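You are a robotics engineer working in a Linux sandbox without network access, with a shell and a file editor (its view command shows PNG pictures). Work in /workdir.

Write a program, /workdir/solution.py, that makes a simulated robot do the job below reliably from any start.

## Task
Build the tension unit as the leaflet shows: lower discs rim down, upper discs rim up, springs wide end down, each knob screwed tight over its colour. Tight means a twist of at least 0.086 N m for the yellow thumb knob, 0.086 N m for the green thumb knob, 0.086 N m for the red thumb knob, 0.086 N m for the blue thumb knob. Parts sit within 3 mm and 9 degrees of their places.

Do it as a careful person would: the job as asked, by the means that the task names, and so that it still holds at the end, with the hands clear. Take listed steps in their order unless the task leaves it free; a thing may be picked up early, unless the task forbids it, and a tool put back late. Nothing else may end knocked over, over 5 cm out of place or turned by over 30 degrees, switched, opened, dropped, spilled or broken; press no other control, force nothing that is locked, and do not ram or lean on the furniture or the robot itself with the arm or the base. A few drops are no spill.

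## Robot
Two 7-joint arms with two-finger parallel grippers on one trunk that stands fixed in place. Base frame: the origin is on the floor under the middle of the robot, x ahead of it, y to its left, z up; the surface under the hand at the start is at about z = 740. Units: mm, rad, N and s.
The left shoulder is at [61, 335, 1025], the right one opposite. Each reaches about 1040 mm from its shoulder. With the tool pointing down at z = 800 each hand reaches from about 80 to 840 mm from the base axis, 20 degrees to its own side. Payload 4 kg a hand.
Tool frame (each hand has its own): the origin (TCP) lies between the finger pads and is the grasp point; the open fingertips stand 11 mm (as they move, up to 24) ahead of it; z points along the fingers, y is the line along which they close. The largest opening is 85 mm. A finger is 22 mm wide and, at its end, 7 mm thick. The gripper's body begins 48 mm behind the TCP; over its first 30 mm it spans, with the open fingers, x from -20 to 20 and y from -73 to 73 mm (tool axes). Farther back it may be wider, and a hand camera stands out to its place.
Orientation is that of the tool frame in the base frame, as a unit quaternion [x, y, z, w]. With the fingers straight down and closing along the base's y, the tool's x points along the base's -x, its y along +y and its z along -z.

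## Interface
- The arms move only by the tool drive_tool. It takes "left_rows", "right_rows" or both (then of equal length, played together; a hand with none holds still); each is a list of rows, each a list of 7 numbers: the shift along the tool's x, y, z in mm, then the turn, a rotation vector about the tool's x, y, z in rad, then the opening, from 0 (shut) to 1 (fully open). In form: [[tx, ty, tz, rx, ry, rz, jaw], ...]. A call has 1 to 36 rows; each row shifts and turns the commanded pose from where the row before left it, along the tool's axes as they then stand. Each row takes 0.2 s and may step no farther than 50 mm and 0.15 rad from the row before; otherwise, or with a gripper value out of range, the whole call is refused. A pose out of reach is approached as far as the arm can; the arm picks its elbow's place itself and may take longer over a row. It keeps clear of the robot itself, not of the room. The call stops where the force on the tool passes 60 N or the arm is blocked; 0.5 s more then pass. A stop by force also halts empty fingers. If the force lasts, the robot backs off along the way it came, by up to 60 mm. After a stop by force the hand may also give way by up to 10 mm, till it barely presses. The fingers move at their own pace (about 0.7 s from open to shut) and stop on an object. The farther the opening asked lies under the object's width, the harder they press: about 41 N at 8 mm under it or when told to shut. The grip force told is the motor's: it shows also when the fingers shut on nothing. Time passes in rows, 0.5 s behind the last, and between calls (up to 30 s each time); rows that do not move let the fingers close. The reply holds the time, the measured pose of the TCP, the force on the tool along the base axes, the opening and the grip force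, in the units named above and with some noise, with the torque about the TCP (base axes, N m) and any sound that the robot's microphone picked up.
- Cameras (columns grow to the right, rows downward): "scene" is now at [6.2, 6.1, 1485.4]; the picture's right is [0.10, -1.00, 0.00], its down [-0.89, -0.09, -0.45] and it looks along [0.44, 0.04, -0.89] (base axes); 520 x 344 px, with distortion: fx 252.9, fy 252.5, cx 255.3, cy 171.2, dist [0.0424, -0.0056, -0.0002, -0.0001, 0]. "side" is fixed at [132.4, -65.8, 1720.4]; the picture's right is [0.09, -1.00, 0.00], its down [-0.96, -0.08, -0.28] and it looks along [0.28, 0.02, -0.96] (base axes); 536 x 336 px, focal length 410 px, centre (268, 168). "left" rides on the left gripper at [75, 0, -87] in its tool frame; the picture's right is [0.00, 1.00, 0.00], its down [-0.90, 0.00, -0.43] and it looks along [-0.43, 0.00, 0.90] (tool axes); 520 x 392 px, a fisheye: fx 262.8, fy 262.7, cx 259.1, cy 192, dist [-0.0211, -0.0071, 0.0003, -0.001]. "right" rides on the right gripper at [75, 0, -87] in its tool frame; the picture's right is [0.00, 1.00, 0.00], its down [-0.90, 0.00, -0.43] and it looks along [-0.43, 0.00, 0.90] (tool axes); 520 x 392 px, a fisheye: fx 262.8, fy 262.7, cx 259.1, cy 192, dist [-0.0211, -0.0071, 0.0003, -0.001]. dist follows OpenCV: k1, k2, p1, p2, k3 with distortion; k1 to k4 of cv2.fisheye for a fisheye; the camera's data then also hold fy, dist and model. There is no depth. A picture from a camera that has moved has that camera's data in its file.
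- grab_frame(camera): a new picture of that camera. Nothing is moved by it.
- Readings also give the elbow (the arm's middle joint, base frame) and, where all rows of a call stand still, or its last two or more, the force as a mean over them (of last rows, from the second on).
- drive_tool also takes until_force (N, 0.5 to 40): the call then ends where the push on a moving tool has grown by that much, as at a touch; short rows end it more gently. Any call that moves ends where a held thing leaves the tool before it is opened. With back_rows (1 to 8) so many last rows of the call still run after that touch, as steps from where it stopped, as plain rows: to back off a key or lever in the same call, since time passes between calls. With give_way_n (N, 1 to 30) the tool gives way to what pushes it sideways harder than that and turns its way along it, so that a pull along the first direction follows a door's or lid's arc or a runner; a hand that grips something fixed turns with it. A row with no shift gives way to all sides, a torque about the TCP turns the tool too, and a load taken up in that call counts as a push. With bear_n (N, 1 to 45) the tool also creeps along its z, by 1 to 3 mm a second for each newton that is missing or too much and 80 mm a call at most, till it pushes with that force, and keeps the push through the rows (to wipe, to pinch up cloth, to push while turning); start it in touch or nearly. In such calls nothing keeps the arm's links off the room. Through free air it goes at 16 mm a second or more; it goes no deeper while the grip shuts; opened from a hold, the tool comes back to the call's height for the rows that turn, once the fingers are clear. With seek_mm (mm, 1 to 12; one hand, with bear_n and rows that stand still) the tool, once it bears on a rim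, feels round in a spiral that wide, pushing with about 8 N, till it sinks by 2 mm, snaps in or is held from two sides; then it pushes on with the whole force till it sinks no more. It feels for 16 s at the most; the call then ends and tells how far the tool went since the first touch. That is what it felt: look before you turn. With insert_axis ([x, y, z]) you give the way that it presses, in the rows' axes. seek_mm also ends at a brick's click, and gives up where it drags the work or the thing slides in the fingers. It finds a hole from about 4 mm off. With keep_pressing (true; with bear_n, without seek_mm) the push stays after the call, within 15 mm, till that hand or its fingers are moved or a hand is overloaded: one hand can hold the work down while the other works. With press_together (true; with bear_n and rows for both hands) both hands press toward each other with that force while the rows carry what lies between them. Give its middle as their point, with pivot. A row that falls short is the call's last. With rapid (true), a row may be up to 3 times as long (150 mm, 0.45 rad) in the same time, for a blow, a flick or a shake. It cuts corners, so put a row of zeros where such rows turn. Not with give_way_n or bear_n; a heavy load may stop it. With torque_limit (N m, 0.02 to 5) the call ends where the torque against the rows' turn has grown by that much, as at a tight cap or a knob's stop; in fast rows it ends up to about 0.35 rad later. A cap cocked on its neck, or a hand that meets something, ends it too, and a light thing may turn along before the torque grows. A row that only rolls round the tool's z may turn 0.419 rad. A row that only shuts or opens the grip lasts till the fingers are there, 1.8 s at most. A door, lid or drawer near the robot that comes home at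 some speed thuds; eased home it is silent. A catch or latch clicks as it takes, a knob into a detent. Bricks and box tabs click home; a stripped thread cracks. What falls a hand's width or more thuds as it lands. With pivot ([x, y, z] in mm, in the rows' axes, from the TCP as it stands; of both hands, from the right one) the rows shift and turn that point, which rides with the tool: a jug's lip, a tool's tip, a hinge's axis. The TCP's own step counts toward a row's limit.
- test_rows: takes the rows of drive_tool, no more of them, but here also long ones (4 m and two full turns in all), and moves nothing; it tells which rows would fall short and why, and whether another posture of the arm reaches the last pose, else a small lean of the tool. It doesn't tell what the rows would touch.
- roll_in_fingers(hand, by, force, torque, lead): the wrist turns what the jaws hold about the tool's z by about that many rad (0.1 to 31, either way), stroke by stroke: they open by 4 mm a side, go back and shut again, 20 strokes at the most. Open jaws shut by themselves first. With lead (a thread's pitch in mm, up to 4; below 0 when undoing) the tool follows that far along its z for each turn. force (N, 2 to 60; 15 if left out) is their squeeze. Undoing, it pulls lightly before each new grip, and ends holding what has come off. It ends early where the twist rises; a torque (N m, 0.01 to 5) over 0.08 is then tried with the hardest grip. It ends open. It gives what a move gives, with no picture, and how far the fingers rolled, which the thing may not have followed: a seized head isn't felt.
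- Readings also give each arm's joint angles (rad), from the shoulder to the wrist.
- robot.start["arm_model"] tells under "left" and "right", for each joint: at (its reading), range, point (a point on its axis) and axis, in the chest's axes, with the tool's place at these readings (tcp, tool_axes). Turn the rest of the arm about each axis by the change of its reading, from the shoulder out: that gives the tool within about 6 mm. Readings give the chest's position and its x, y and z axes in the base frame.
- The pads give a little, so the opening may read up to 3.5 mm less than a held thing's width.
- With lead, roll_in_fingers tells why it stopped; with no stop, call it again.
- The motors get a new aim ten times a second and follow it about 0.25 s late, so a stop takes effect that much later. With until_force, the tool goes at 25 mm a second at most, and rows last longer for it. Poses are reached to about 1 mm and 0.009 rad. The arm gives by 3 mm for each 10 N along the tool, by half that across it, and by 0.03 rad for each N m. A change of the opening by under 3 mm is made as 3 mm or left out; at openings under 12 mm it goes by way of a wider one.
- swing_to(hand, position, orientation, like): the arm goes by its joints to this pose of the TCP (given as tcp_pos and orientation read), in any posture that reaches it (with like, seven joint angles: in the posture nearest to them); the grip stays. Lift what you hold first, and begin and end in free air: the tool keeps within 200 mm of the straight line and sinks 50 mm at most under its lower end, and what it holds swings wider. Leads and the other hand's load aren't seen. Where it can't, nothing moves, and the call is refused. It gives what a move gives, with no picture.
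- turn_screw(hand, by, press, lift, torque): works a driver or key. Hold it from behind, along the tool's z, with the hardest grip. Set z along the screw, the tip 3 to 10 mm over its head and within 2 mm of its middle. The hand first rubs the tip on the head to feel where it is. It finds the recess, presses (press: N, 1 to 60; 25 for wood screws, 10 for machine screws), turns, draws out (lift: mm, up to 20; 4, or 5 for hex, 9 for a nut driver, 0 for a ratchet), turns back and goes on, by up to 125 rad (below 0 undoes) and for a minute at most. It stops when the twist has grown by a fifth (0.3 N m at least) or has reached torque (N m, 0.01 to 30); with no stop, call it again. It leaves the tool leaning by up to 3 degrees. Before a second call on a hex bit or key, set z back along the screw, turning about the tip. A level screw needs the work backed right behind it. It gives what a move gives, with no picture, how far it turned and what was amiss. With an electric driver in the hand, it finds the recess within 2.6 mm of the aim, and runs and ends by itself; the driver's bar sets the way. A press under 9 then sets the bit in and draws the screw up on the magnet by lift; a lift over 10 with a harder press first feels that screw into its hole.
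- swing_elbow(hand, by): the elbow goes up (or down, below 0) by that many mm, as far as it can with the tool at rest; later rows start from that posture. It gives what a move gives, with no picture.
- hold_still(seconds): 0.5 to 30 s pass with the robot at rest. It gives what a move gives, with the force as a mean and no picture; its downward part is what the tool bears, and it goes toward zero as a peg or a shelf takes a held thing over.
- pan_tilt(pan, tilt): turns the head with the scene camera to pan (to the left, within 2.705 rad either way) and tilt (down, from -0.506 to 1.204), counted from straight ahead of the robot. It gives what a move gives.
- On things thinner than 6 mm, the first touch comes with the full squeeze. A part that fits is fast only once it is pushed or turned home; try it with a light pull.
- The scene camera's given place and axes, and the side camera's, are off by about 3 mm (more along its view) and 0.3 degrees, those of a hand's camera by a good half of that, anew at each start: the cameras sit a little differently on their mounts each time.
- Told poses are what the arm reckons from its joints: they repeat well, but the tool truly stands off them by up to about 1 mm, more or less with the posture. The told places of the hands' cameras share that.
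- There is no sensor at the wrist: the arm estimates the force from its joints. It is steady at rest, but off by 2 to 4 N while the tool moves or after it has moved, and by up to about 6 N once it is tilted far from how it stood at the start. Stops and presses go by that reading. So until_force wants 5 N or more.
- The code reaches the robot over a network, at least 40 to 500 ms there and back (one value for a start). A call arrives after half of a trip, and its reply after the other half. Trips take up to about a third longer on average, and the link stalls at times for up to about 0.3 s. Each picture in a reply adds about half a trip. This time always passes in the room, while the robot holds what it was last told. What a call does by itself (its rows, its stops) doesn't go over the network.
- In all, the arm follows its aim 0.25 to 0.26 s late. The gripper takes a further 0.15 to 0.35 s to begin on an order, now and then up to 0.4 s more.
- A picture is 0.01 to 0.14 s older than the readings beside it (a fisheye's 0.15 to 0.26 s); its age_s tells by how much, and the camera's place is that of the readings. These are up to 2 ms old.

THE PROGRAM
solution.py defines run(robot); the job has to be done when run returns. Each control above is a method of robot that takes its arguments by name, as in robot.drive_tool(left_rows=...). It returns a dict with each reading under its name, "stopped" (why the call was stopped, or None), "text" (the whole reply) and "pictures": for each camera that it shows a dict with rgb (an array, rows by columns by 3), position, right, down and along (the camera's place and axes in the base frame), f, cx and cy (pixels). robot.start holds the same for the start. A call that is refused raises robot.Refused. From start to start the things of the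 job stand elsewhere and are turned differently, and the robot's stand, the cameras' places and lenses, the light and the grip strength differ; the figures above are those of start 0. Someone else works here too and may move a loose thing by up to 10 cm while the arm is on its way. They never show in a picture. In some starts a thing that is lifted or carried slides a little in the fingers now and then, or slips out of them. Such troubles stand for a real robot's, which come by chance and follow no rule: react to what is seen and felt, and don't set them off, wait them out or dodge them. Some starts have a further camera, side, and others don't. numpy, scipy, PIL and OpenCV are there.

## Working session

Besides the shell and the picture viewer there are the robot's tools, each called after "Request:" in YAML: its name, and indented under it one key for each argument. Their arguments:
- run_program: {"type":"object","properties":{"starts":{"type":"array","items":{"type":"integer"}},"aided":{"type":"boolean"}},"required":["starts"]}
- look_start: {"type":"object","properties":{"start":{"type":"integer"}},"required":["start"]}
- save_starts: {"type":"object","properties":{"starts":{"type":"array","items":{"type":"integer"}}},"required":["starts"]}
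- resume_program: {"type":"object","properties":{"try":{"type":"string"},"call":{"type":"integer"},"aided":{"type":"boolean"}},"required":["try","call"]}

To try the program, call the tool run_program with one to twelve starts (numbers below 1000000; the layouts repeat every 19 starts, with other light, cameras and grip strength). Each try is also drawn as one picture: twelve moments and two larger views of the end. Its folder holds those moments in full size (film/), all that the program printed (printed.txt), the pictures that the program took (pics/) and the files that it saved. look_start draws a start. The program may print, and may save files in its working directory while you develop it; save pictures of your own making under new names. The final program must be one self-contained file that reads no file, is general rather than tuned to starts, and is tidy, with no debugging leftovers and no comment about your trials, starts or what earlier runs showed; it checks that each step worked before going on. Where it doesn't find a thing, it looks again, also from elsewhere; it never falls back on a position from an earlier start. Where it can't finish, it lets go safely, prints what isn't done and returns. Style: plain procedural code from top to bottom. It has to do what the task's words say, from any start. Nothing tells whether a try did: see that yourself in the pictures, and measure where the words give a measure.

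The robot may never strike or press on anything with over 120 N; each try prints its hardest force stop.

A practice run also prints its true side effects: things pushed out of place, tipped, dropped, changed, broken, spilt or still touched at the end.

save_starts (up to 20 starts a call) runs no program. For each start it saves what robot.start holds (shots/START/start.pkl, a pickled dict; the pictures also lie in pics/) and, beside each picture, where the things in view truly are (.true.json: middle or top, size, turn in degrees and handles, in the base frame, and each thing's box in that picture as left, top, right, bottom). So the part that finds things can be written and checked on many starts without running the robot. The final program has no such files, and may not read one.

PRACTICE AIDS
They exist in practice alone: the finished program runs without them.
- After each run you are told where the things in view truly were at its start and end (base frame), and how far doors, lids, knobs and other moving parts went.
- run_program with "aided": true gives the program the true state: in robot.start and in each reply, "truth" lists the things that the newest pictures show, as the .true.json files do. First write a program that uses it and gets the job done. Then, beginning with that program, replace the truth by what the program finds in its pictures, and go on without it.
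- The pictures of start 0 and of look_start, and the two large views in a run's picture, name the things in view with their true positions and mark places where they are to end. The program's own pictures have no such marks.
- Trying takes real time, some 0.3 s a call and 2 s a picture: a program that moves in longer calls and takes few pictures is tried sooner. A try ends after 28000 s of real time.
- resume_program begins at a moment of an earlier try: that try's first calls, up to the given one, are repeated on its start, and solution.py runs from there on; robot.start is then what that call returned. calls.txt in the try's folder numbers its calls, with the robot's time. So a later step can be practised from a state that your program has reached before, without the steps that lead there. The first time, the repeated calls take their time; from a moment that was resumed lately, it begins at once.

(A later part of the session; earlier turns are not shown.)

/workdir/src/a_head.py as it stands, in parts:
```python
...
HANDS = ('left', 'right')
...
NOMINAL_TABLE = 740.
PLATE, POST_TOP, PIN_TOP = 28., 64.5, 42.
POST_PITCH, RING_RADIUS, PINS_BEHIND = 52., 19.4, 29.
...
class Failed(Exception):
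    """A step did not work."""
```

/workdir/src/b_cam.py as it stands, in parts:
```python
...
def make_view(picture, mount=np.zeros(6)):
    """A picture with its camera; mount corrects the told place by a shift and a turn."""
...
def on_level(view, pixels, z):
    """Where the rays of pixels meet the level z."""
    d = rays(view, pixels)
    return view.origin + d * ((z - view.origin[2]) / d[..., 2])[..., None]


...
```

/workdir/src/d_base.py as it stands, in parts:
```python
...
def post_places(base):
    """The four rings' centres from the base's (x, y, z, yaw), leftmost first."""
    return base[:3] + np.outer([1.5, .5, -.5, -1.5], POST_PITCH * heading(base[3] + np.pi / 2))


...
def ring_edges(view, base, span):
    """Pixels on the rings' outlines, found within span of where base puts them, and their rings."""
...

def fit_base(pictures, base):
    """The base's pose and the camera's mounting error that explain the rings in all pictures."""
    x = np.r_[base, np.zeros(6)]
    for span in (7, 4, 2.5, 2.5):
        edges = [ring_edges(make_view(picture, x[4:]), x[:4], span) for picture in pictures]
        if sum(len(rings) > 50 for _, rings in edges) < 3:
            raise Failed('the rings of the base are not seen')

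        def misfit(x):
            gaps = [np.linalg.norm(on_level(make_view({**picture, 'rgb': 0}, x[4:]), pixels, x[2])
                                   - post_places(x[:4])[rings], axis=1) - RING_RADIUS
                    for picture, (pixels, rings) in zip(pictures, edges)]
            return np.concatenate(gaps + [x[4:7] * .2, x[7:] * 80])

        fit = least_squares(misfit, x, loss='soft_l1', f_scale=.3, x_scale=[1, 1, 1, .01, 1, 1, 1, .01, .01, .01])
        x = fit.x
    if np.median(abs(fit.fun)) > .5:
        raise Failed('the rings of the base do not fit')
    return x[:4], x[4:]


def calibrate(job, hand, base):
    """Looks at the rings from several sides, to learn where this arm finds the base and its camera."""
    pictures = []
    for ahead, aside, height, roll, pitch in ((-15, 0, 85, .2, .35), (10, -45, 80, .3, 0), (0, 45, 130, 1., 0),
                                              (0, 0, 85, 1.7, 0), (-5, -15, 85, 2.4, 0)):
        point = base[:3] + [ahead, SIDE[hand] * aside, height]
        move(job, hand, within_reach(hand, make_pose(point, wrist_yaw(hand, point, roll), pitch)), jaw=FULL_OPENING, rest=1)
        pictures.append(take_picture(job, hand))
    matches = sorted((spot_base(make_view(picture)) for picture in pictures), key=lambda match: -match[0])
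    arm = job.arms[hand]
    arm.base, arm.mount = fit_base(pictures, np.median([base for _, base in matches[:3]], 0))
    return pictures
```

Request:
run_program:
  starts: [4,7,8,11]
  aided: true

```text
start 4: the program ran to its end; ended at 105 s after 82 calls; force stops 0; side effects: none; picture: runs/014_start4/film.png
truly, at the start (base frame, mm): eyelet bar middle [410.0, 131.0, 750.0], turned -70.0 degrees; tension disc middle [397.0, 290.0, 758.0], turned 96.0 degrees; tension disc middle [392.0, 339.0, 761.0], turned 96.0 degrees; tension spring middle [346.0, -92.0, 746.0], turned 99.0 degrees; tension disc middle [449.0, 295.0, 758.0], turned 96.0 degrees; tension disc middle [443.0, 345.0, 761.0], turned 96.0 degrees; tension spring middle [431.0, -102.0, 757.0], turned -95.0 degrees; tension disc middle [500.0, 301.0, 758.0], turned 96.0 degrees; tension disc middle [495.0, 350.0, 761.0], turned 96.0 degrees; tension spring middle [483.0, -106.0, 757.0], turned -95.0 degrees; tension disc middle [552.0, 306.0, 758.0], turned 96.0 degrees; tension disc middle [547.0, 356.0, 761.0], turned 96.0 degrees; tension spring middle [534.0, -110.0, 757.0], turned -95.0 degrees; yellow thumb knob middle [479.0, -156.0, 757.0], turned -95.0 degrees; green thumb knob middle [367.0, -33.0, 749.0], turned -175.0 degrees; red thumb knob middle [599.0, -156.0, 749.0], turned 44.0 degrees
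truly, at the end (base frame, mm): eyelet bar middle [410.0, 131.0, 750.0], turned -70.0 degrees; tension disc middle [397.0, 290.0, 758.0], turned 96.0 degrees; tension disc middle [392.0, 339.0, 761.0], turned 96.0 degrees; tension spring middle [346.0, -92.0, 746.0], turned 99.0 degrees; tension disc middle [449.0, 295.0, 758.0], turned 96.0 degrees; tension disc middle [443.0, 345.0, 761.0], turned 96.0 degrees; tension spring middle [431.0, -102.0, 757.0], turned -95.0 degrees; tension disc middle [500.0, 301.0, 758.0], turned 96.0 degrees; tension disc middle [495.0, 350.0, 761.0], turned 96.0 degrees; tension spring middle [483.0, -106.0, 757.0], turned -95.0 degrees; tension disc middle [552.0, 306.0, 758.0], turned 96.0 degrees; tension disc middle [547.0, 356.0, 761.0], turned 96.0 degrees; tension spring middle [534.0, -110.0, 757.0], turned -95.0 degrees; yellow thumb knob middle [479.0, -156.0, 757.0], turned -95.0 degrees; green thumb knob middle [367.0, -33.0, 749.0], turned -175.0 degrees; red thumb knob middle [599.0, -156.0, 749.0], turned 44.0 degrees
[367.0, -33.0, 749.0], 'size': [26.0, 24.0, 18.0], 'yaw': -175.0, 'tilt': 0, 'foot_top_z': [740.0, 758.0]}, {'name': 'red thumb knob', 'centre': [599.0, -156.0, 749.0], 'size': [26.0, 24.0, 18.0], 'yaw': 44.0, 'tilt': 0, 'foot_top_z': [740.0, 758.0]}], 'pictures': {}}
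cpu 3.3
....................................................................................................
....................................................................................................
....................................................................................................
....................................................................................................
....................................................................................................
....................................................................................................
....................................................................................................
....................................................................................................
....................................................................................................
....................................................................................................
....................................................................................................
....................................................................................................
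....................................................................................................
....................................................................................................
....................................................................................................
....................................................................................................
....................................................................................................
....................................................................................................
....................................................................................................
....................................................................................................
....................................................................................................
....................................................................................................

start 7: the program ran to its end; ended at 135 s after 82 calls; force stops 0; side effects: none; picture: runs/014_start7/film.png
truly, at the start (base frame, mm): eyelet bar middle [381.0, 238.0, 750.0], turned -83.0 degrees; tension disc middle [450.0, 265.0, 758.0], turned 77.0 degrees; tension disc middle [462.0, 313.0, 761.0], turned 77.0 degrees; tension spring middle [466.0, -130.0, 757.0], turned -94.0 degrees; tension disc middle [501.0, 253.0, 758.0], turned 77.0 degrees; tension disc middle [512.0, 301.0, 761.0], turned 77.0 degrees; tension spring middle [518.0, -134.0, 757.0], turned -94.0 degrees; tension disc middle [551.0, 241.0, 758.0], turned 77.0 degrees; tension disc middle [563.0, 289.0, 761.0], turned 77.0 degrees; tension spring middle [570.0, -138.0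, 757.0], turned -94.0 degrees; tension disc middle [602.0, 229.0, 758.0], turned 77.0 degrees; tension disc middle [614.0, 277.0, 761.0], turned 77.0 degrees; tension spring middle [621.0, -141.0, 757.0], turned -94.0 degrees; yellow thumb knob middle [566.0, -187.0, 757.0], turned -94.0 degrees; green thumb knob middle [458.0, -56.0, 749.0], turned 164.0 degrees; red thumb knob middle [618.0, -223.0, 753.0], turned -94.0 degrees
truly, at the end (base frame, mm): eyelet bar middle [381.0, 238.0, 750.0], turned -83.0 degrees; tension disc middle [450.0, 265.0, 758.0], turned 77.0 degrees; tension disc middle [462.0, 313.0, 761.0], turned 77.0 degrees; tension spring middle [466.0, -130.0, 757.0], turned -94.0 degrees; tension disc middle [501.0, 253.0, 758.0], turned 77.0 degrees; tension disc middle [512.0, 301.0, 761.0], turned 77.0 degrees; tension spring middle [518.0, -134.0, 757.0], turned -94.0 degrees; tension disc middle [551.0, 241.0, 758.0], turned 77.0 degrees; tension disc middle [563.0, 289.0, 761.0], turned 77.0 degrees; tension spring middle [570.0, -138.0, 757.0], turned -94.0 degrees; tension disc middle [602.0, 229.0, 758.0], turned 77.0 degrees; tension disc middle [614.0, 277.0, 761.0], turned 77.0 degrees; tension spring middle [621.0, -141.0, 757.0], turned -94.0 degrees; yellow thumb knob middle [566.0, -187.0, 757.0], turned -94.0 degrees; green thumb knob middle [458.0, -56.0, 749.0], turned 164.0 degrees; red thumb knob middle [618.0, -223.0, 753.0], turned -94.0 degrees
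458.0, -56.0, 749.0], 'size': [26.0, 24.0, 18.0], 'yaw': 164.0, 'tilt': 0, 'foot_top_z': [740.0, 758.0]}, {'name': 'red thumb knob', 'centre': [618.0, -223.0, 753.0], 'size': [26.0, 24.0, 18.0], 'yaw': -94.0, 'tilt': 23, 'foot_top_z': [740.0, 766.0]}], 'pictures': {}}
cpu 3.3
....................................................................................................
....................................................................................................
....................................................................................................
....................................................................................................
....................................................................................................
....................................................................................................
....................................................................................................
....................................................................................................
....................................................................................................
....................................................................................................
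....................................................................................................
....................................................................................................
....................................................................................................
....................................................................................................
....................................................................................................
....................................................................................................
....................................................................................................
....................................................................................................
....................................................................................................
....................................................................................................
....................................................................................................
....................................................................................................

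start 8: the program ran to its end; ended at 116 s after 86 calls; force stops 0; side effects: none; picture: runs/014_start8/film.png
truly, at the start (base frame, mm): eyelet bar middle [571.0, 65.0, 750.0], turned -78.0 degrees; tension disc middle [562.0, 327.0, 758.0], turned 69.0 degrees; tension disc middle [580.0, 374.0, 761.0], turned 69.0 degrees; tension spring middle [606.0, -99.0, 757.0], turned -93.0 degrees; tension disc middle [610.0, 309.0, 758.0], turned 69.0 degrees; tension disc middle [628.0, 355.0, 761.0], turned 69.0 degrees; tension spring middle [658.0, -102.0, 757.0], turned -93.0 degrees; tension disc middle [659.0, 290.0, 758.0], turned 69.0 degrees; tension disc middle [677.0, 337.0, 761.0], turned 69.0 degrees; tension spring middle [710.0, -105.0, 757.0], turned -93.0 degrees; tension disc middle [707.0, 272.0, 758.0], turned 69.0 degrees; tension disc middle [725.0, 318.0, 761.0], turned 69.0 degrees; tension spring middle [762.0, -107.0, 757.0], turned -93.0 degrees; yellow thumb knob middle [637.0, 63.0, 749.0], turned -19.0 degrees; green thumb knob middle [545.0, -137.0, 749.0], turned 127.0 degrees; red thumb knob middle [786.0, -48.0, 749.0], turned -131.0 degrees
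truly, at the end (base frame, mm): eyelet bar middle [571.0, 65.0, 750.0], turned -78.0 degrees; tension disc middle [562.0, 327.0, 758.0], turned 69.0 degrees; tension disc middle [580.0, 374.0, 761.0], turned 69.0 degrees; tension spring middle [606.0, -99.0, 757.0], turned -93.0 degrees; tension disc middle [610.0, 309.0, 758.0], turned 69.0 degrees; tension disc middle [628.0, 355.0, 761.0], turned 69.0 degrees; tension spring middle [658.0, -102.0, 757.0], turned -93.0 degrees; tension disc middle [659.0, 290.0, 758.0], turned 69.0 degrees; tension disc middle [677.0, 337.0, 761.0], turned 69.0 degrees; tension spring middle [710.0, -105.0, 757.0], turned -93.0 degrees; tension disc middle [707.0, 272.0, 758.0], turned 69.0 degrees; tension disc middle [725.0, 318.0, 761.0], turned 69.0 degrees; tension spring middle [762.0, -107.0, 757.0], turned -93.0 degrees; yellow thumb knob middle [637.0, 63.0, 749.0], turned -19.0 degrees; green thumb knob middle [545.0, -137.0, 749.0], turned 127.0 degrees; red thumb knob middle [786.0, -48.0, 749.0], turned -131.0 degrees
truly, parts that move: small brown carton back bottom flap turns from 90 (shut) to 0 (open) degrees: 0 at the start, 0 to 0 on the way, 0 at the end
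86.0, -48.0, 749.0], 'size': [26.0, 24.0, 18.0], 'yaw': -131.0, 'tilt': 0, 'foot_top_z': [740.0, 758.0]}, {'name': 'blue thumb knob', 'centre': [656.0, -152.0, 757.0], 'size': [26.0, 24.0, 18.0], 'yaw': -93.0, 'tilt': 0, 'foot_top_z': [748.0, 766.0]}], 'pictures': {}}
cpu 3.3
....................................................................................................
....................................................................................................
....................................................................................................
....................................................................................................
....................................................................................................
....................................................................................................
....................................................................................................
....................................................................................................
....................................................................................................
....................................................................................................
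....................................................................................................
....................................................................................................
....................................................................................................
....................................................................................................
....................................................................................................
....................................................................................................
....................................................................................................
....................................................................................................
....................................................................................................
....................................................................................................
....................................................................................................
....................................................................................................

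start 11: the program ran to its end; ended at 100 s after 82 calls; force stops 0; side effects: none; picture: runs/014_start11/film.png
truly, at the start (base frame, mm): eyelet bar middle [365.0, 124.0, 750.0], turned 116.0 degrees; tension disc middle [369.0, 294.0, 758.0], turned 116.0 degrees; tension disc middle [347.0, 339.0, 761.0], turned 116.0 degrees; tension spring middle [350.0, -31.0, 757.0], turned -91.0 degrees; tension disc middle [416.0, 317.0, 758.0], turned 116.0 degrees; tension disc middle [394.0, 362.0, 761.0], turned 116.0 degrees; tension spring middle [402.0, -33.0, 757.0], turned -91.0 degrees; tension disc middle [463.0, 340.0, 758.0], turned 116.0 degrees; tension disc middle [441.0, 385.0, 761.0], turned 116.0 degrees; tension spring middle [454.0, -34.0, 757.0], turned -91.0 degrees; tension disc middle [509.0, 363.0, 758.0], turned 116.0 degrees; tension disc middle [488.0, 408.0, 761.0], turned 116.0 degrees; tension spring middle [506.0, -35.0, 757.0], turned -91.0 degrees; yellow thumb knob middle [453.0, -113.0, 754.0], turned -75.0 degrees; green thumb knob middle [276.0, 27.0, 749.0], turned 177.0 degrees; red thumb knob middle [611.0, -98.0, 749.0], turned -131.0 degrees
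truly, at the end (base frame, mm): eyelet bar middle [365.0, 124.0, 750.0], turned 116.0 degrees; tension disc middle [369.0, 294.0, 758.0], turned 116.0 degrees; tension disc middle [347.0, 339.0, 761.0], turned 116.0 degrees; tension spring middle [350.0, -31.0, 757.0], turned -91.0 degrees; tension disc middle [416.0, 317.0, 758.0], turned 116.0 degrees; tension disc middle [394.0, 362.0, 761.0], turned 116.0 degrees; tension spring middle [402.0, -33.0, 757.0], turned -91.0 degrees; tension disc middle [463.0, 340.0, 758.0], turned 116.0 degrees; tension disc middle [441.0, 385.0, 761.0], turned 116.0 degrees; tension spring middle [454.0, -34.0, 757.0], turned -91.0 degrees; tension disc middle [509.0, 363.0, 758.0], turned 116.0 degrees; tension disc middle [488.0, 408.0, 761.0], turned 116.0 degrees; tension spring middle [506.0, -35.0, 757.0], turned -91.0 degrees; yellow thumb knob middle [453.0, -113.0, 754.0], turned -75.0 degrees; green thumb knob middle [276.0, 27.0, 749.0], turned 177.0 degrees; red thumb knob middle [611.0, -98.0, 749.0], turned -131.0 degrees
 [276.0, 27.0, 749.0], 'size': [26.0, 24.0, 18.0], 'yaw': 177.0, 'tilt': 0, 'foot_top_z': [740.0, 758.0]}, {'name': 'red thumb knob', 'centre': [611.0, -98.0, 749.0], 'size': [26.0, 24.0, 18.0], 'yaw': -131.0, 'tilt': 0, 'foot_top_z': [740.0, 758.0]}], 'pictures': {}}
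cpu 3.2
....................................................................................................
....................................................................................................
....................................................................................................
....................................................................................................
....................................................................................................
....................................................................................................
....................................................................................................
....................................................................................................
....................................................................................................
....................................................................................................
....................................................................................................
....................................................................................................
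....................................................................................................
....................................................................................................
....................................................................................................
....................................................................................................
....................................................................................................
....................................................................................................
....................................................................................................
....................................................................................................
....................................................................................................
....................................................................................................
```

```bash
cd /workdir; ls -la --time-style=full-iso runs/01[4-9]*/printed.txt; cut -c1-260 runs/014_start4/printed.txt | head -120
```

```text
-rw-r--r-- 1 agent agent 11950 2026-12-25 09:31:57.042767450 +0000 runs/014_start11/printed.txt
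-rw-r--r-- 1 agent agent 11941 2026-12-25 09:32:04.526767724 +0000 runs/014_start4/printed.txt
-rw-r--r-- 1 agent agent 11957 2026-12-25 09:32:38.398768962 +0000 runs/014_start7/printed.txt
-rw-r--r-- 1 agent agent 12304 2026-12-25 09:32:16.906768176 +0000 runs/014_start8/printed.txt
base [('scene', (np.float32(1.0630323), array([524.,  92., 768.,   0.]))), ('right', (np.float32(1.1024382), array([518.,  84., 768.,   0.]))), ('left', (np.float32(1.1126083), array([514.,  90., 768.,   0.]))), ('side', (np.float32(1.1582241), array([518.,  8
   #1 t=4.0 drive r n=14  [289.6, -590.3, 1009.5] yaw -1.449 z(0.001 0.004) op 85.3 g 0.1 F [1.0, 2.6, -1.6] Tz -0.08 q7 2.1 
   #2 t=5.9 drive l n=6  [503.0, 85.6, 853.2] yaw -0.304 z(0.325 -0.102) op 85.3 g 0.0 F [-0.5, 0.7, -0.5] Tz 0.11 q7 2.274 
   #3 pic left t=None
   #4 t=7.6 drive l n=4  [528.3, 41.7, 847.2] yaw -0.255 z(-0.004 -0.001) op 85.3 g 0.0 F [0.7, 1.5, -1.1] Tz 0.19 q7 2.559 
   #5 pic left t=None
   #6 t=10.1 drive l n=8  [518.1, 131.1, 898.2] yaw 0.588 z(0.002 -0.001) op 85.3 g 0.1 F [0.3, 0.5, -0.2] Tz 0.06 q7 1.976 
   #7 pic left t=None
   #8 t=12.3 drive l n=6  [517.9, 85.3, 852.2] yaw 1.208 z(0.001 0.006) op 85.3 g 0.0 F [0.9, 1.3, -0.1] Tz 0.17 q7 1.353 
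   #9 pic left t=None
   #10 t=14.6 drive l n=7  [512.6, 71.3, 853.1] yaw 1.885 z(0.000 -0.000) op 85.3 g 0.0 F [-0.1, 0.1, -1.5] Tz 0.14 q7 0.777 
   #11 pic left t=None
CAL left [515.77  90.85 767.71   0.01] [0.45 0.44 1.59] [ 0.07 -0.2   0.32]
   #12 t=19.8 drive l n=18  [518.0, 126.3, 980.2] yaw -0.220 z(-0.000 -0.004) op 85.3 g 0.2 F [0.1, 0.7, 0.5] Tz 0.04 q7 2.726 
   #13 pic left t=None
   #14 t=21.7 drive l n=5  [497.8, 286.5, 980.3] yaw 0.096 z(0.004 -0.002) op 85.3 g 0.1 F [-0.1, 0.2, 0.7] Tz 0.13 q7 2.777 
   #15 pic left t=None
   #16 t=23.4 drive l n=4  [407.1, 365.7, 980.9] yaw 0.305 z(0.004 0.003) op 85.3 g 0.1 F [0.8, -0.3, -0.3] Tz 0.08 q7 2.847 
   #17 pic left t=None
   #18 t=25.5 drive l n=6  [408.1, 145.2, 980.3] yaw -0.283 z(0.000 0.002) op 85.3 g 0.1 F [0.7, -0.1, -0.4] Tz 0.02 q7 2.73 
   #19 pic left t=None
   #20 t=27.9 drive l n=5  [409.4, 131.5, 840.2] yaw -0.313 z(0.000 0.002) op 39.7 g 0.0 F [0.7, -0.6, -0.9] Tz 0.11 q7 2.559 
   #21 pic left t=None
   #22 t=30.8 drive l n=10  [410.2, 130.6, 840.3] yaw 0.781 z(-0.003 0.001) op 39.7 g 0.0 F [0.3, 0.3, 0.3] Tz 0.17 q7 1.698 
   #23 pic left t=None
   #24 t=32.7 drive l n=5  [396.8, 290.3, 839.6] yaw 1.184 z(-0.001 -0.006) op 39.7 g 0.1 F [-0.2, -0.1, -1.2] Tz 0.08 q7 1.789 
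   #25 pic left t=None
   #26 t=35.6 drive l n=10  [396.9, 290.1, 839.8] yaw 0.080 z(-0.004 -0.000) op 39.7 g 0.1 F [-0.9, 1.0, -0.3] Tz 0.2 q7 2.653 
   #27 pic left t=None
   #28 t=37.2 drive l n=3  [443.7, 345.0, 840.3] yaw 0.237 z(-0.002 0.002) op 39.7 g 0.0 F [-0.2, 0.0, 0.1] Tz 0.05 q7 2.686 
   #29 pic left t=None
   #30 t=40.1 drive l n=10  [443.8, 345.3, 840.0] yaw 1.343 z(0.002 0.001) op 39.7 g 0.0 F [0.4, 0.3, -1.3] Tz -0.04 q7 1.815 
   #31 pic left t=None
   #32 t=41.7 drive l n=3  [495.1, 350.0, 840.2] yaw 1.340 z(0.002 0.001) op 39.7 g 0.0 F [1.3, 0.3, 0.4] Tz 0.13 q7 1.819 
   #33 pic left t=None
   #34 t=44.6 drive l n=10  [495.1, 349.5, 840.2] yaw 0.249 z(-0.002 -0.002) op 39.7 g 0.0 F [0.8, 0.7, 0.1] Tz 0.06 q7 2.695 
   #35 pic left t=None
   #36 t=46.1 drive l n=3  [552.2, 305.4, 839.4] yaw 0.152 z(-0.002 -0.004) op 39.7 g 0.1 F [0.2, -0.1, -0.7] Tz 0.08 q7 2.693 
   #37 pic left t=None
   #38 t=49.1 drive l n=10  [552.3, 306.0, 840.5] yaw 1.247 z(0.001 0.006) op 39.7 g 0.1 F [-0.3, 1.1, -0.3] Tz 0.13 q7 1.799 
   #39 pic left t=None
   #40 t=50.9 drive l n=2  [551.6, 306.3, 899.7] yaw 1.251 z(-0.001 0.002) op 85.3 g 0.0 F [-1.2, 0.4, -0.3] Tz 0.04 q7 1.822 
   #41 t=54.5 drive l n=11  [290.4, 589.8, 1009.4] yaw 1.443 z(0.006 -0.000) op 85.3 g 0.1 F [0.1, -0.7, -0.6] Tz 0.09 q7 2.585 
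   #42 t=58.0 drive r n=14  [457.2, -13.4, 965.2] yaw 0.340 z(-0.001 -0.004) op 85.3 g 0.0 F [-1.2, 1.6, -0.4] Tz 0.14 q7 2.236 
   #43 t=59.6 drive r n=5  [502.9, 85.9, 852.8] yaw 0.549 z(0.291 0.180) op 85.3 g 0.2 F [-1.2, 1.9, -1.1] Tz -0.26 q7 2.044 
   #44 pic right t=None
   #45 t=61.4 drive r n=4  [528.1, 130.6, 847.9] yaw 0.483 z(0.004 0.001) op 85.3 g 0.1 F [-0.9, -0.1, -0.6] Tz 0.02 q7 2.456 
   #46 pic right t=None
   #47 t=63.9 drive r n=8  [518.4, 40.6, 898.1] yaw -0.319 z(0.002 -0.002) op 85.3 g 0.0 F [0.9, 2.7, 0.0] Tz -0.03 q7 1.681 
   #48 pic right t=None
   #49 t=66.0 drive r n=6  [517.8, 86.3, 852.0] yaw -0.963 z(-0.004 0.002) op 85.3 g 0.1 F [0.0, 2.3, -1.6] Tz -0.09 q7 1.065 
   #50 pic right t=None
   #51 t=68.4 drive r n=7  [513.5, 100.9, 853.0] yaw -1.637 z(-0.003 0.000) op 85.3 g 0.0 F [-2.1, 3.1, -1.9] Tz 0.05 q7 0.433 
   #52 pic right t=None
CAL right [516.98  90.42 766.18  -0.02] [ 1.97 -1.22 -5.74] [ 0.14  0.43 -0.54]
   #53 t=73.8 drive r n=19  [417.9, 26.0, 981.0] yaw 0.578 z(-0.003 0.003) op 85.3 g 0.0 F [1.4, 2.9, -0.1] Tz -0.16 q7 2.332 
   #54 pic right t=None
   #55 t=75.7 drive r n=5  [427.4, -134.1, 980.6] yaw 0.293 z(0.006 -0.001) op 85.3 g 0.0 F [-0.2, 1.9, 0.3] Tz -0.05 q7 2.26 
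   #56 pic right t=None
   #57 t=77.5 drive r n=4  [547.6, -154.2, 980.3] yaw 0.150 z(0.002 0.002) op 85.3 g 0.1 F [0.2, 1.9, -0.7] Tz -0.09 q7 2.374 
   #58 pic right t=None
   #59 t=79.8 drive r n=7  [345.9, -91.4, 840.6] yaw 0.489 z(0.001 -0.004) op 39.7 g 0.0 F [-0.4, 2.3, -1.6] Tz -0.01 q7 1.991 
   #60 pic right t=None
   #61 t=82.7 drive r n=10  [346.5, -92.0, 840.4] yaw -0.607 z(-0.001 -0.004) op 39.7 g 0.0 F [0.0, 2.4, -0.5] Tz -0.09 q7 1.103 
   #62 pic right t=None
   #63 t=84.2 drive r n=3  [431.5, -102.6, 840.1] yaw -0.745 z(-0.001 0.003) op 39.7 g 0.0 F [-1.3, 1.3, -0.7] Tz -0.02 q7 1.18 
   #64 pic right t=None
   #65 t=87.1 drive r n=10  [431.0, -102.0, 840.4] yaw 0.352 z(0.004 0.003) op 39.7 g 0.1 F [-0.5, 1.2, -0.2] Tz 0.08 q7 2.11 
   #66 pic right t=None
   #67 t=88.6 drive r n=3  [478.6, -156.0, 840.0] yaw 0.190 z(-0.002 -0.000) op 39.7 g 0.0 F [-1.1, 2.5, -1.5] Tz -0.07 q7 2.142 
   #68 pic right t=None
   #69 t=91.5 drive r n=10  [479.2, -156.0, 840.5] yaw -0.907 z(0.000 -0.004) op 39.7 g 0.1 F [0.9, 1.5, -1.3] Tz -0.07 q7 1.203 
   #70 pic right t=None
   #71 t=93.4 drive r n=5  [366.9, -32.7, 840.5] yaw -0.534 z(0.001 0.004) op 39.7 g 0.0 F [-0.5, 3.8, -0.1] Tz -0.13 q7 1.138 
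   #72 pic right t=None
   #73 t=96.3 drive r n=10  [366.9, -32.9, 839.5] yaw 0.566 z(-0.001 0.002) op 39.7 g 0.0 F [-0.9, 2.5, -0.3] Tz 0.03 q7 2.072 
   #74 pic right t=None
   #75 t=98.7 drive r n=7  [598.8, -156.0, 839.4] yaw 0.110 z(-0.004 -0.004) op 39.7 g 0.2 F [0.7, 1.6, -1.2] Tz 0.03 q7 2.327 
   #76 pic right t=None
   #77 t=101.6 drive r n=10  [599.6, -155.4, 840.8] yaw -0.985 z(-0.001 -0.002) op 39.7 g 0.0 F [-2.2, 0.2, -0.8] Tz 0.04 q7 1.333 
   #78 pic right t=None
   #79 t=103.4 drive r n=2  [598.6, -155.7, 900.5] yaw -0.985 z(0.002 -0.001) op 85.3 g 0.0 F [-0.8, 2.8, -0.5] Tz -0.05 q7 1.381 
REFUSED row 1 steps farther than a row can; nothing moved
   #80 t=104.5 drive r n=1  [598.7, -155.8, 901.3] yaw -1.389 z(-0.001 -0.002) op 85.3 g 0.1 F [0.6, 1.6, -1.1] Tz 0.01 q7 1.115 
   #81 test_rows right hand would fall short: row 1, 2 (row 1: joint 7 at its end (1 is at the shoulder); short by 0.0 mm and 0.593 rad; no clear posture reaches the last pose from here)
{'stopped': None, 'text': 'right hand would fall short: row 1, 2 (row 1: joint 7 at its end (1 is at the shoulder); short by 0.0 mm and 0.593 rad; no clear posture reaches the last pose from here)', 'right hand would fall short': 'row 1, 2 (row 1: joint 7 at i
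cpu 3.3
....................................................................................................
....................................................................................................
....................................................................................................
....................................................................................................
....................................................................................................
....................................................................................................
....................................................................................................
....................................................................................................
....................................................................................................
....................................................................................................
....................................................................................................
....................................................................................................
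....................................................................................................
....................................................................................................
....................................................................................................
....................................................................................................
....................................................................................................
....................................................................................................
....................................................................................................
....................................................................................................
....................................................................................................
....................................................................................................
```

```bash
cd /workdir; grep CAL runs/014*/printed.txt; cat > dev/lib.py <<'E'
import sys,json,glob,pickle,time,os
import numpy as np, cv2
np.set_printoptions(suppress=True,precision=2,linewidth=200)
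def src(*names):
    g={}
    for n in sorted(glob.glob('/workdir/src/*.py')):
        if not names or os.path.basename(n)[0] in names: exec(compile(open(n).read(),n,'exec'),g)
    return g
def loadpic(f):
    p=json.load(open(f[:-4]+'.json')); p['rgb']=cv2.imread(f)[...,::-1].copy(); return p
def pics(run):
    "number -> (camera, picture)"
    return {int(os.path.basename(f).split('_')[0]):(os.path.basename(f).split('_')[1][:-4],f) for f in sorted(glob.glob(f'/workdir/runs/{run}/pics/*.png')) if not os.path.basename(f).startswith('000')}
def tile(ims,n,path='/workdir/v/a.png',width=1760):
    ims=[np.clip(i,0,255).astype(np.uint8) for i in ims]; ims=[cv2.cvtColor(i,cv2.COLOR_GRAY2BGR) if i.ndim==2 else i for i in ims]
    H=max(i.shape[0] for i in ims);W=max(i.shape[1] for i in ims)
    ims=[cv2.copyMakeBorder(i,0,H-i.shape[0]+2,0,W-i.shape[1]+2,0) for i in ims]
    while len(ims)%n: ims.append(ims[0]*0)
    im=np.vstack([np.hstack(ims[i:i+n]) for i in range(0,len(ims),n)])
    k=width/im.shape[1]; cv2.imwrite(path,cv2.resize(im,None,fx=k,fy=k,interpolation=cv2.INTER_CUBIC if k>1 else cv2.INTER_AREA))
def label(im,t):
    im=np.ascontiguousarray(np.clip(im,0,255).astype(np.uint8)); cv2.putText(im,str(t),(3,14),0,.45,(0,255,255),1); return im
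E
ls runs/014_start4/pics | head -20; python3 - <<'E'
import sys; sys.path.insert(0,'dev')
from lib import *
ims=[]
for s in (4,7,8,11):
    P=pics(f'014_start{s}'); 
    for h in ('left','right'):
        ns=[n for n in P if P[n][0]==h][:5]
        if s in (4,8):
          ims+=[label(loadpic(P[n][1])['rgb'][::-1,::-1,::-1],f'{s} {h} {n}') for n in ns]
tile(ims,5)
E
```

```text
runs/014_start11/printed.txt:CAL left [465.64 140.31 769.45   0.  ] [-0.01  2.33 -1.18] [-0.09  0.23  0.03]
runs/014_start11/printed.txt:CAL right [466.91 140.74 766.8   -0.01] [ 3.27 -1.06 -1.93] [ 0.08  0.82 -0.28]
runs/014_start4/printed.txt:CAL left [515.77  90.85 767.71   0.01] [0.45 0.44 1.59] [ 0.07 -0.2   0.32]
runs/014_start4/printed.txt:CAL right [516.98  90.42 766.18  -0.02] [ 1.97 -1.22 -5.74] [ 0.14  0.43 -0.54]
runs/014_start7/printed.txt:CAL left [565.73  39.72 767.63   0.  ] [-0.86  0.57 -0.42] [ 0.19 -0.15  0.05]
runs/014_start7/printed.txt:CAL right [567.2   40.41 767.27  -0.  ] [0.9  0.42 1.3 ] [ 0.24  0.02 -0.01]
runs/014_start8/printed.txt:CAL left [716.75  89.39 769.18  -0.  ] [ 0.61 -0.47  0.17] [ 0.16 -0.05 -0.28]
runs/014_start8/printed.txt:CAL right [716.43  89.47 766.28  -0.  ] [-0.45 -0.17 -1.93] [0.18 0.14 0.01]
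000_left.json
000_left.png
000_right.json
000_right.png
000_scene.json
000_scene.png
000_side.json
000_side.png
004_left.json
004_left.png
006_left.json
006_left.png
008_left.json
008_left.png
011_left.json
011_left.png
013_left.json
013_left.png
016_left.json
016_left.png
```

View /workdir/v/a.png

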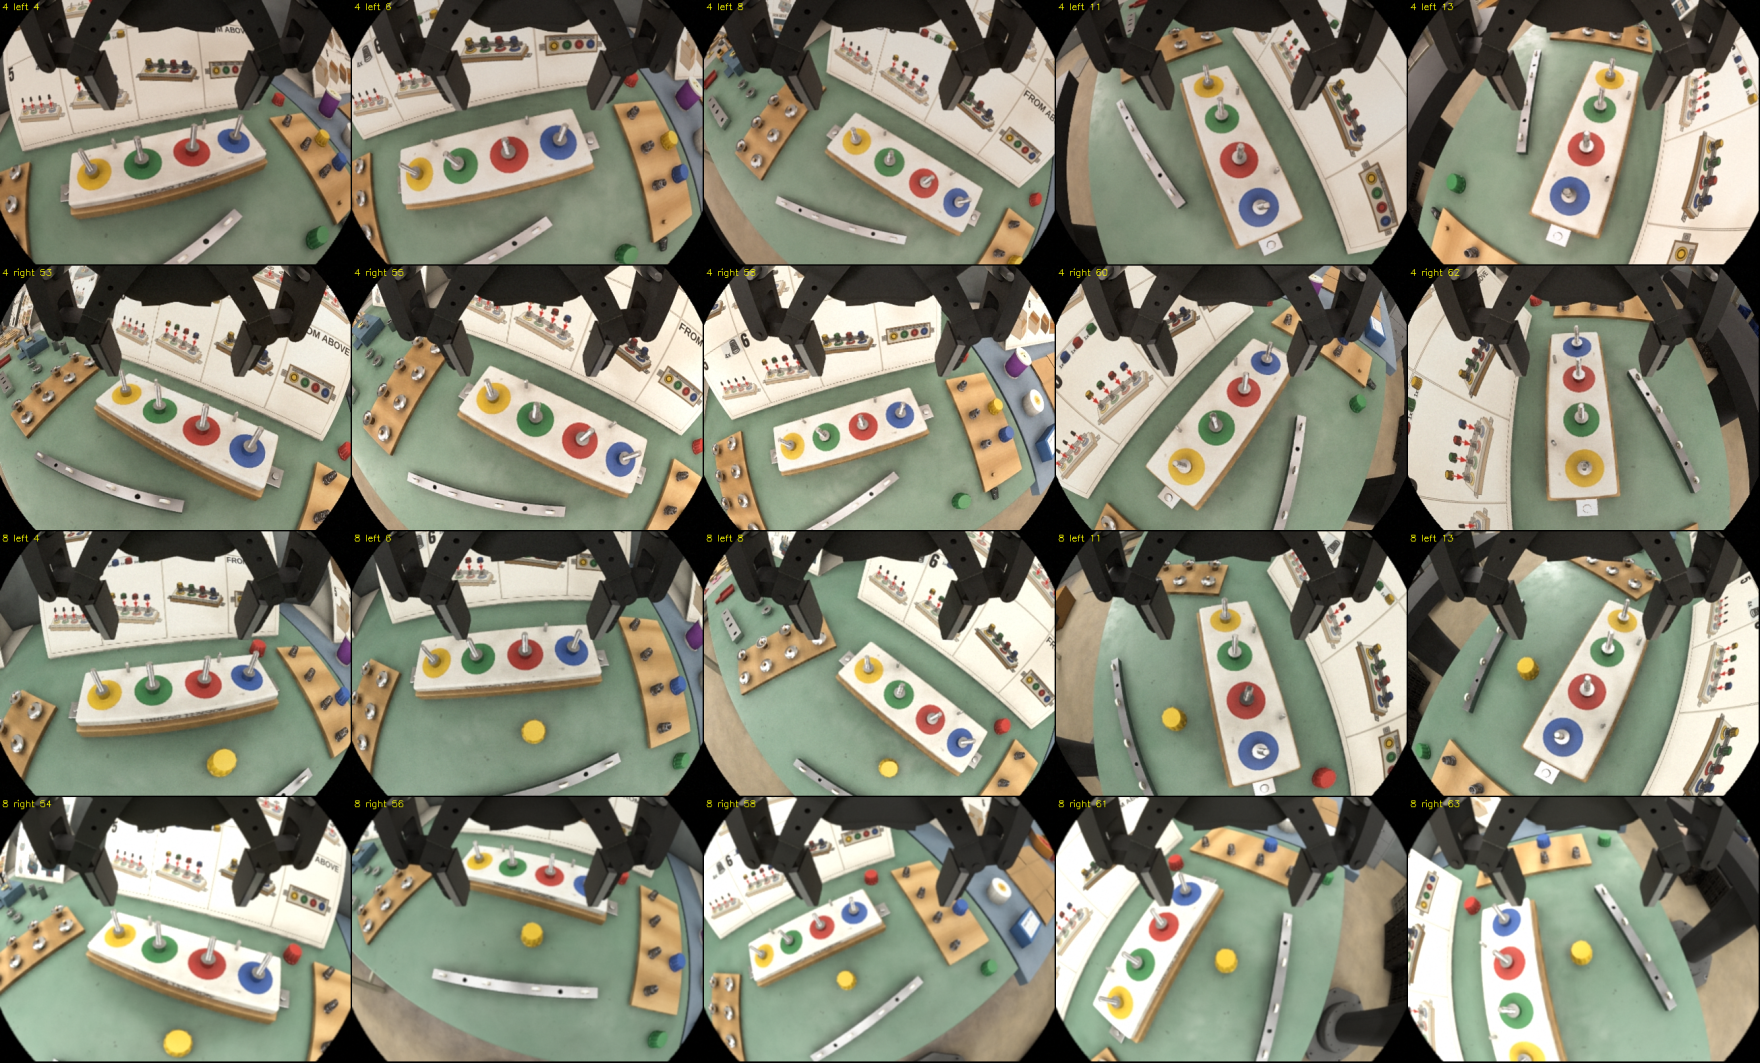

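```bash
cd /workdir; head -16 runs/014_start4/calls.txt; cat > dev/t11.py <<'E'
import sys; sys.path.insert(0,'dev')
from lib import *
g=src(); globals().update(g)
for s in (4,7,8,11):
    P=pics(f'014_start{s}'); L=json.load(open(f'runs/014_start{s}/log.json'))
    for h in HANDS:
        ps=[loadpic(P[n][1]) for n in P if P[n][0]==h][:5]
        c=[l for l in L if l['tag']=='cal' and l['hand']==h][0]; x=np.r_[c['base'],c['mount'],0,0]
        E=[ring_edges(make_view(p,x[4:10]),x[:4],2.5) for p in ps]
        def gaps(p,e,b,m,dr): return np.linalg.norm(on_level(make_view({**p,'rgb':0},m),e[0],b[2])-post_places(b)[e[1]],axis=1)-RING_RADIUS-dr
        f=lambda x:np.concatenate([gaps(p,e,x[:4],x[4:10],x[10]) for p,e in zip(ps,E)]+[x[4:7]*.2,x[7:10]*80])
        r=least_squares(f,x[:11],loss='soft_l1',f_scale=.3,x_scale=[1,1,1,.01,1,1,1,.01,.01,.01,1]); y=r.x
        print(s,h,'base',y[:3],np.degrees(y[3]).round(2),'mount',y[4:7],np.degrees(y[7:10]),'dr',y[10].round(2),'med',np.median(abs(r.fun)).round(3),ps[0]['f'],ps[0]['cx'],ps[0]['cy'])
        for p,e in zip(ps,E):
            q=least_squares(lambda b:gaps(p,e,b,y[4:10],y[10]),y[:4],loss='soft_l1',f_scale=.3)
            print('     ',q.x[:3]-y[:3],np.degrees(q.x[3]-y[3]).round(2),np.median(abs(q.fun)).round(3),len(e[1]),p['age_s'])
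E
python3 dev/t11.py
```

```text
1 4.0 s drive_tool
2 5.9 s drive_tool
3 6.0 s grab_frame
4 7.6 s drive_tool
5 7.8 s grab_frame
6 10.1 s drive_tool
7 10.3 s grab_frame
8 12.3 s drive_tool
9 12.4 s grab_frame
10 14.6 s drive_tool
11 14.7 s grab_frame
12 19.8 s drive_tool
13 19.9 s grab_frame
14 21.7 s drive_tool
15 21.8 s grab_frame
16 23.4 s drive_tool
4 left base [515.77  90.8  767.72] 0.34 mount [0.46 0.58 1.79] [ 0.03 -0.19  0.33] dr -0.14 med 0.148 262.8 259.1 192.0
      [ 0.09 -0.21 -0.19] 0.08 0.091 224 0.188
      [ 0.1   0.3  -0.12] 0.05 0.1 221 0.201
      [ 0.12 -0.15 -0.54] -0.02 0.084 230 0.181
      [0.1  0.18 0.  ] -0.02 0.106 228 0.186
      [-0.07 -0.06 -0.04] -0.06 0.097 224 0.181
4 right base [516.98  90.43 766.15] -0.87 mount [ 1.92 -1.17 -5.61] [ 0.12  0.42 -0.55] dr -0.07 med 0.131 262.8 259.1 192.0
      [ 0.14 -0.15 -0.06] -0.07 0.112 224 0.21
      [-0.17  0.15  0.29] -0.03 0.097 224 0.215
      [-0.03  0.01 -0.14] 0.09 0.082 226 0.22
      [0.12 0.05 0.07] 0.02 0.064 227 0.191
      [-0.08 -0.04 -0.05] -0.0 0.083 222 0.206
7 left base [565.73  39.68 767.64] 0.06 mount [-0.76  0.71 -0.19] [ 0.14 -0.12  0.06] dr -0.15 med 0.084 262.8 259.1 192.0
      [-0.25  0.02  0.31] 0.02 0.058 225 0.198
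      [0.   0.01 0.08] 0.01 0.066 223 0.226
      [ 0.08 -0.01 -0.18] 0.01 0.061 232 0.216
      [-0.08  0.12 -0.24] -0.03 0.068 231 0.227
      [ 0.06  0.09 -0.19] -0.01 0.071 228 0.221
7 right base [567.19  40.43 767.24] -0.11 mount [0.86 0.48 1.47] [ 0.21  0.   -0.02] dr -0.09 med 0.105 262.8 259.1 192.0
      [ 0.   -0.22  0.12] 0.03 0.069 224 0.235
      [-0.08  0.22 -0.04] 0.04 0.065 224 0.233
      [-0.02  0.02  0.06] 0.03 0.068 228 0.249
      [-0.09 -0.03  0.25] -0.05 0.067 229 0.246
      [ 0.04  0.02 -0.08] -0.04 0.059 227 0.25
8 left base [716.73  89.37 769.27] -0.25 mount [ 0.58 -0.23  0.26] [ 0.1  -0.06 -0.28] dr -0.11 med 0.094 262.8 259.1 192.0
      [-0.1   0.07  0.14] -0.01 0.096 225 0.252
      [0.01 0.01 0.03] 0.02 0.086 224 0.259
      [ 0.1  -0.08 -0.09] 0.08 0.068 230 0.231
      [-0.07  0.02 -0.22] -0.04 0.093 232 0.228
      [-0.01  0.14 -0.14] -0.05 0.093 229 0.247
8 right base [716.24  89.33 767.11] -0.07 mount [-0.44  0.58 -2.35] [0.09 0.16 0.02] dr -0.23 med 0.112 262.8 259.1 192.0
      [-0.15 -0.06  0.22] -0.05 0.075 223 0.231
      [-0.04  0.14 -0.13] 0.0 0.054 192 0.234
      [-0.22 -0.23  0.4 ] -0.01 0.053 223 0.24
      [ 0.05 -0.08  0.17] 0.02 0.057 217 0.259
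      [ 0.01  0.18 -0.15] 0.04 0.096 203 0.256
11 left base [465.64 140.3  769.44] 0.23 mount [ 0.02  2.35 -1.12] [-0.1   0.24  0.03] dr -0.04 med 0.149 262.8 259.1 192.0
      [ 0.33  0.27 -0.33] 0.02 0.088 224 0.212
      [-0.15 -0.29  0.22] 0.05 0.099 222 0.214
      [ 0.05 -0.11 -0.18] 0.01 0.095 230 0.211
      [ 0.03 -0.05  0.34] -0.01 0.106 218 0.208
      [-0.08 -0.01 -0.02] -0.06 0.129 197 0.201
11 right base [466.91 140.76 766.76] -0.8 mount [ 3.21 -0.99 -1.76] [ 0.05  0.8  -0.3 ] dr -0.08 med 0.142 262.8 259.1 192.0
      [ 0.08 -0.04 -0.05] -0.11 0.123 223 0.199
      [-0.11  0.01  0.46] 0.08 0.094 223 0.197
      [ 0.2   0.15 -0.52] 0.11 0.094 224 0.195
      [-0.01  0.04 -0.51] -0.14 0.077 213 0.212
      [ 0.01 -0.16  0.06] 0.03 0.095 195 0.186
```

```bash
cd /workdir; python3 - <<'E'
s=open('src/d_base.py').read()
a=s.index('def fit_base'); b=s.index('def calibrate')
s=s[:a]+'''def tempered(residuals, scale):
    """Residuals whose squares count ever less beyond scale, so that outliers do little harm."""
    return np.sign(residuals) * scale * np.sqrt(np.log1p((residuals / scale) ** 2))


def fit_base(pictures, base):
    """The base's pose and the camera's mounting error that explain the rings in all pictures."""
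    x = np.r_[base, np.zeros(7)]
    for span in (7, 4, 3, 3):
        edges = [ring_edges(make_view(picture, x[4:10]), x[:4], span) for picture in pictures]
        if sum(len(rings) > 100 for _, rings in edges) < 3:
            raise Failed('the rings of the base are not seen')

        def gaps(x):
            return np.concatenate([
                np.linalg.norm(on_level(make_view({**picture, 'rgb': 0}, x[4:10]), pixels, x[2])
                               - post_places(x[:4])[rings], axis=1) - RING_RADIUS - x[10]
                for picture, (pixels, rings) in zip(pictures, edges)])

        def misfit(x):
            return np.r_[tempered(gaps(x), span / 6) / 2.2, x[4:7] / 1.5, x[7:10] / .0035,
                         tempered(x[2] - NOMINAL_TABLE - PLATE, 1.) / .7]

        x = least_squares(misfit, x, x_scale=[1, 1, 1, .01, 1, 1, 1, .01, .01, .01, 1]).x
    if np.median(abs(gaps(x))) > .6:
        raise Failed('the rings of the base do not fit')
    return x[:4], x[4:10]


'''+s[b:]
open('src/d_base.py','w').write(s)
E
cat > dev/t11.py <<'E'
import sys; sys.path.insert(0,'dev')
from lib import *
g=src(); globals().update(g)
for s in (4,7,8,11):
    P=pics(f'014_start{s}'); L=json.load(open(f'runs/014_start{s}/log.json'))
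    for h in HANDS:
        ps=[loadpic(P[n][1]) for n in P if P[n][0]==h]
        c=[l for l in L if l['tag']=='cal' and l['hand']==h][0]
        for sub in ((0,1,2,3,4),(0,1,2,3,4,5,6,7),(0,2,4,5,6,7),(1,2,4,5,6,7)):
            t=time.time(); b,m=fit_base([ps[i] for i in sub],np.array(c['base'])+[2,-2,0,0]); print(s,h,len(sub),b[:3],np.degrees(b[3]).round(2),m[:3],np.degrees(m[3:]),round(time.time()-t,1))
E
python3 dev/t11.py
```

```text
4 left 5 [515.83  90.83 768.  ] 0.1 [0.81 0.63 1.55] [ 0.06 -0.07  0.14] 0.3
4 left 8 [515.77  90.8  768.  ] 0.13 [0.91 0.64 1.47] [ 0.05 -0.05  0.16] 0.5
4 left 6 [515.67  90.73 768.19] 0.11 [0.98 0.93 1.07] [ 0.02 -0.05  0.13] 0.3
4 left 6 [515.85  90.73 768.2 ] 0.12 [0.78 0.67 1.3 ] [ 0.08 -0.06  0.14] 0.3
4 right 5 [517.14  90.58 765.41] -0.43 [ 0.9  -1.46 -4.53] [ 0.1   0.06 -0.2 ] 0.3
4 right 8 [517.15  90.35 765.93] -0.08 [ 0.51 -2.39 -5.27] [ 0.47 -0.05  0.12] 0.6
4 right 6 [516.99  90.05 767.39] -0.01 [ 0.3  -1.15 -6.29] [ 0.38 -0.07  0.17] 0.4
4 right 6 [516.98  90.24 762.78] -0.0 [ 0.36 -3.33 -2.58] [ 0.4  -0.05  0.15] 0.5
7 left 5 [565.74  39.67 767.78] 0.0 [-0.44  0.91 -0.2 ] [ 0.1  -0.02  0.03] 0.3
7 left 8 [565.75  39.64 767.75] 0.04 [-0.67  1.12 -0.09] [ 0.03 -0.08  0.06] 0.4
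7 left 6 [565.77  39.65 767.79] 0.05 [-0.55  1.19 -0.03] [ 0.01 -0.07  0.06] 0.3
7 left 6 [565.81  39.65 767.85] 0.05 [-0.64  1.16 -0.15] [ 0.03 -0.08  0.06] 0.4
7 right 5 [567.18  40.41 767.77] -0.11 [0.78 1.01 0.99] [ 0.13 -0.01 -0.03] 0.3
7 right 8 [567.24  40.35 767.87] 0.01 [0.13 0.8  1.  ] [ 0.23 -0.22  0.03] 0.5
7 right 6 [567.31  40.24 768.12] 0.03 [0.19 1.1  0.96] [ 0.22 -0.21  0.05] 0.3
7 right 6 [567.22  40.44 768.05] 0.01 [0.02 0.84 0.73] [ 0.23 -0.24  0.03] 0.4
8 left 5 [716.75  89.34 768.86] -0.11 [ 0.53 -0.22  0.61] [ 0.02 -0.08 -0.15] 0.3
8 left 8 [716.64  89.38 769.09] 0.08 [ 0.82 -0.33  0.4 ] [ 0.08 -0.04  0.06] 0.5
8 left 6 [716.72  89.28 768.5 ] 0.13 [ 0.93 -0.91  0.92] [ 0.13 -0.02  0.1 ] 0.4
8 left 6 [716.62  89.44 768.29] 0.09 [ 0.91 -0.55  1.11] [ 0.06 -0.04  0.06] 0.3
8 right 5 [716.1   89.33 767.46] -0.06 [-0.63  0.78 -2.31] [0.06 0.1  0.02] 0.3
8 right 8 [716.11  89.55 767.48] 0.11 [-0.39  0.88 -2.25] [0.05 0.1  0.19] 0.5
8 right 6 [716.12  89.62 767.54] 0.11 [-0.21  0.86 -2.09] [0.06 0.09 0.21] 0.4
8 right 6 [715.9   89.65 767.17] 0.15 [-0.74  1.03 -1.94] [-0.01  0.03  0.23] 0.5
11 left 5 [465.67 140.25 768.42] 0.25 [-0.51  1.36 -0.19] [0.03 0.11 0.01] 0.3
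11 left 8 [465.65 140.41 768.57] -0.06 [-0.12  0.95 -0.45] [ 0.19  0.23 -0.3 ] 0.6
11 left 6 [465.66 140.52 768.79] -0.06 [-0.33  1.13 -0.79] [ 0.2   0.19 -0.34] 0.5
11 left 6 [465.49 140.45 767.9 ] -0.05 [-0.    0.78 -0.01] [ 0.17  0.23 -0.33] 0.5
11 right 5 [467.05 140.85 767.23] -0.42 [ 1.29 -0.77 -1.75] [ 0.06  0.21 -0.09] 0.3
11 right 8 [467.25 140.88 767.11] -0.03 [ 0.87 -0.6  -1.69] [0.01 0.02 0.22] 0.5
11 right 6 [467.13 140.66 767.79] 0.06 [ 0.43 -0.05 -1.86] [-0.05 -0.04  0.24] 0.4
11 right 6 [467.23 140.87 767.66] 0.03 [ 0.62 -0.68 -1.91] [ 0.05 -0.03  0.21] 0.4
```

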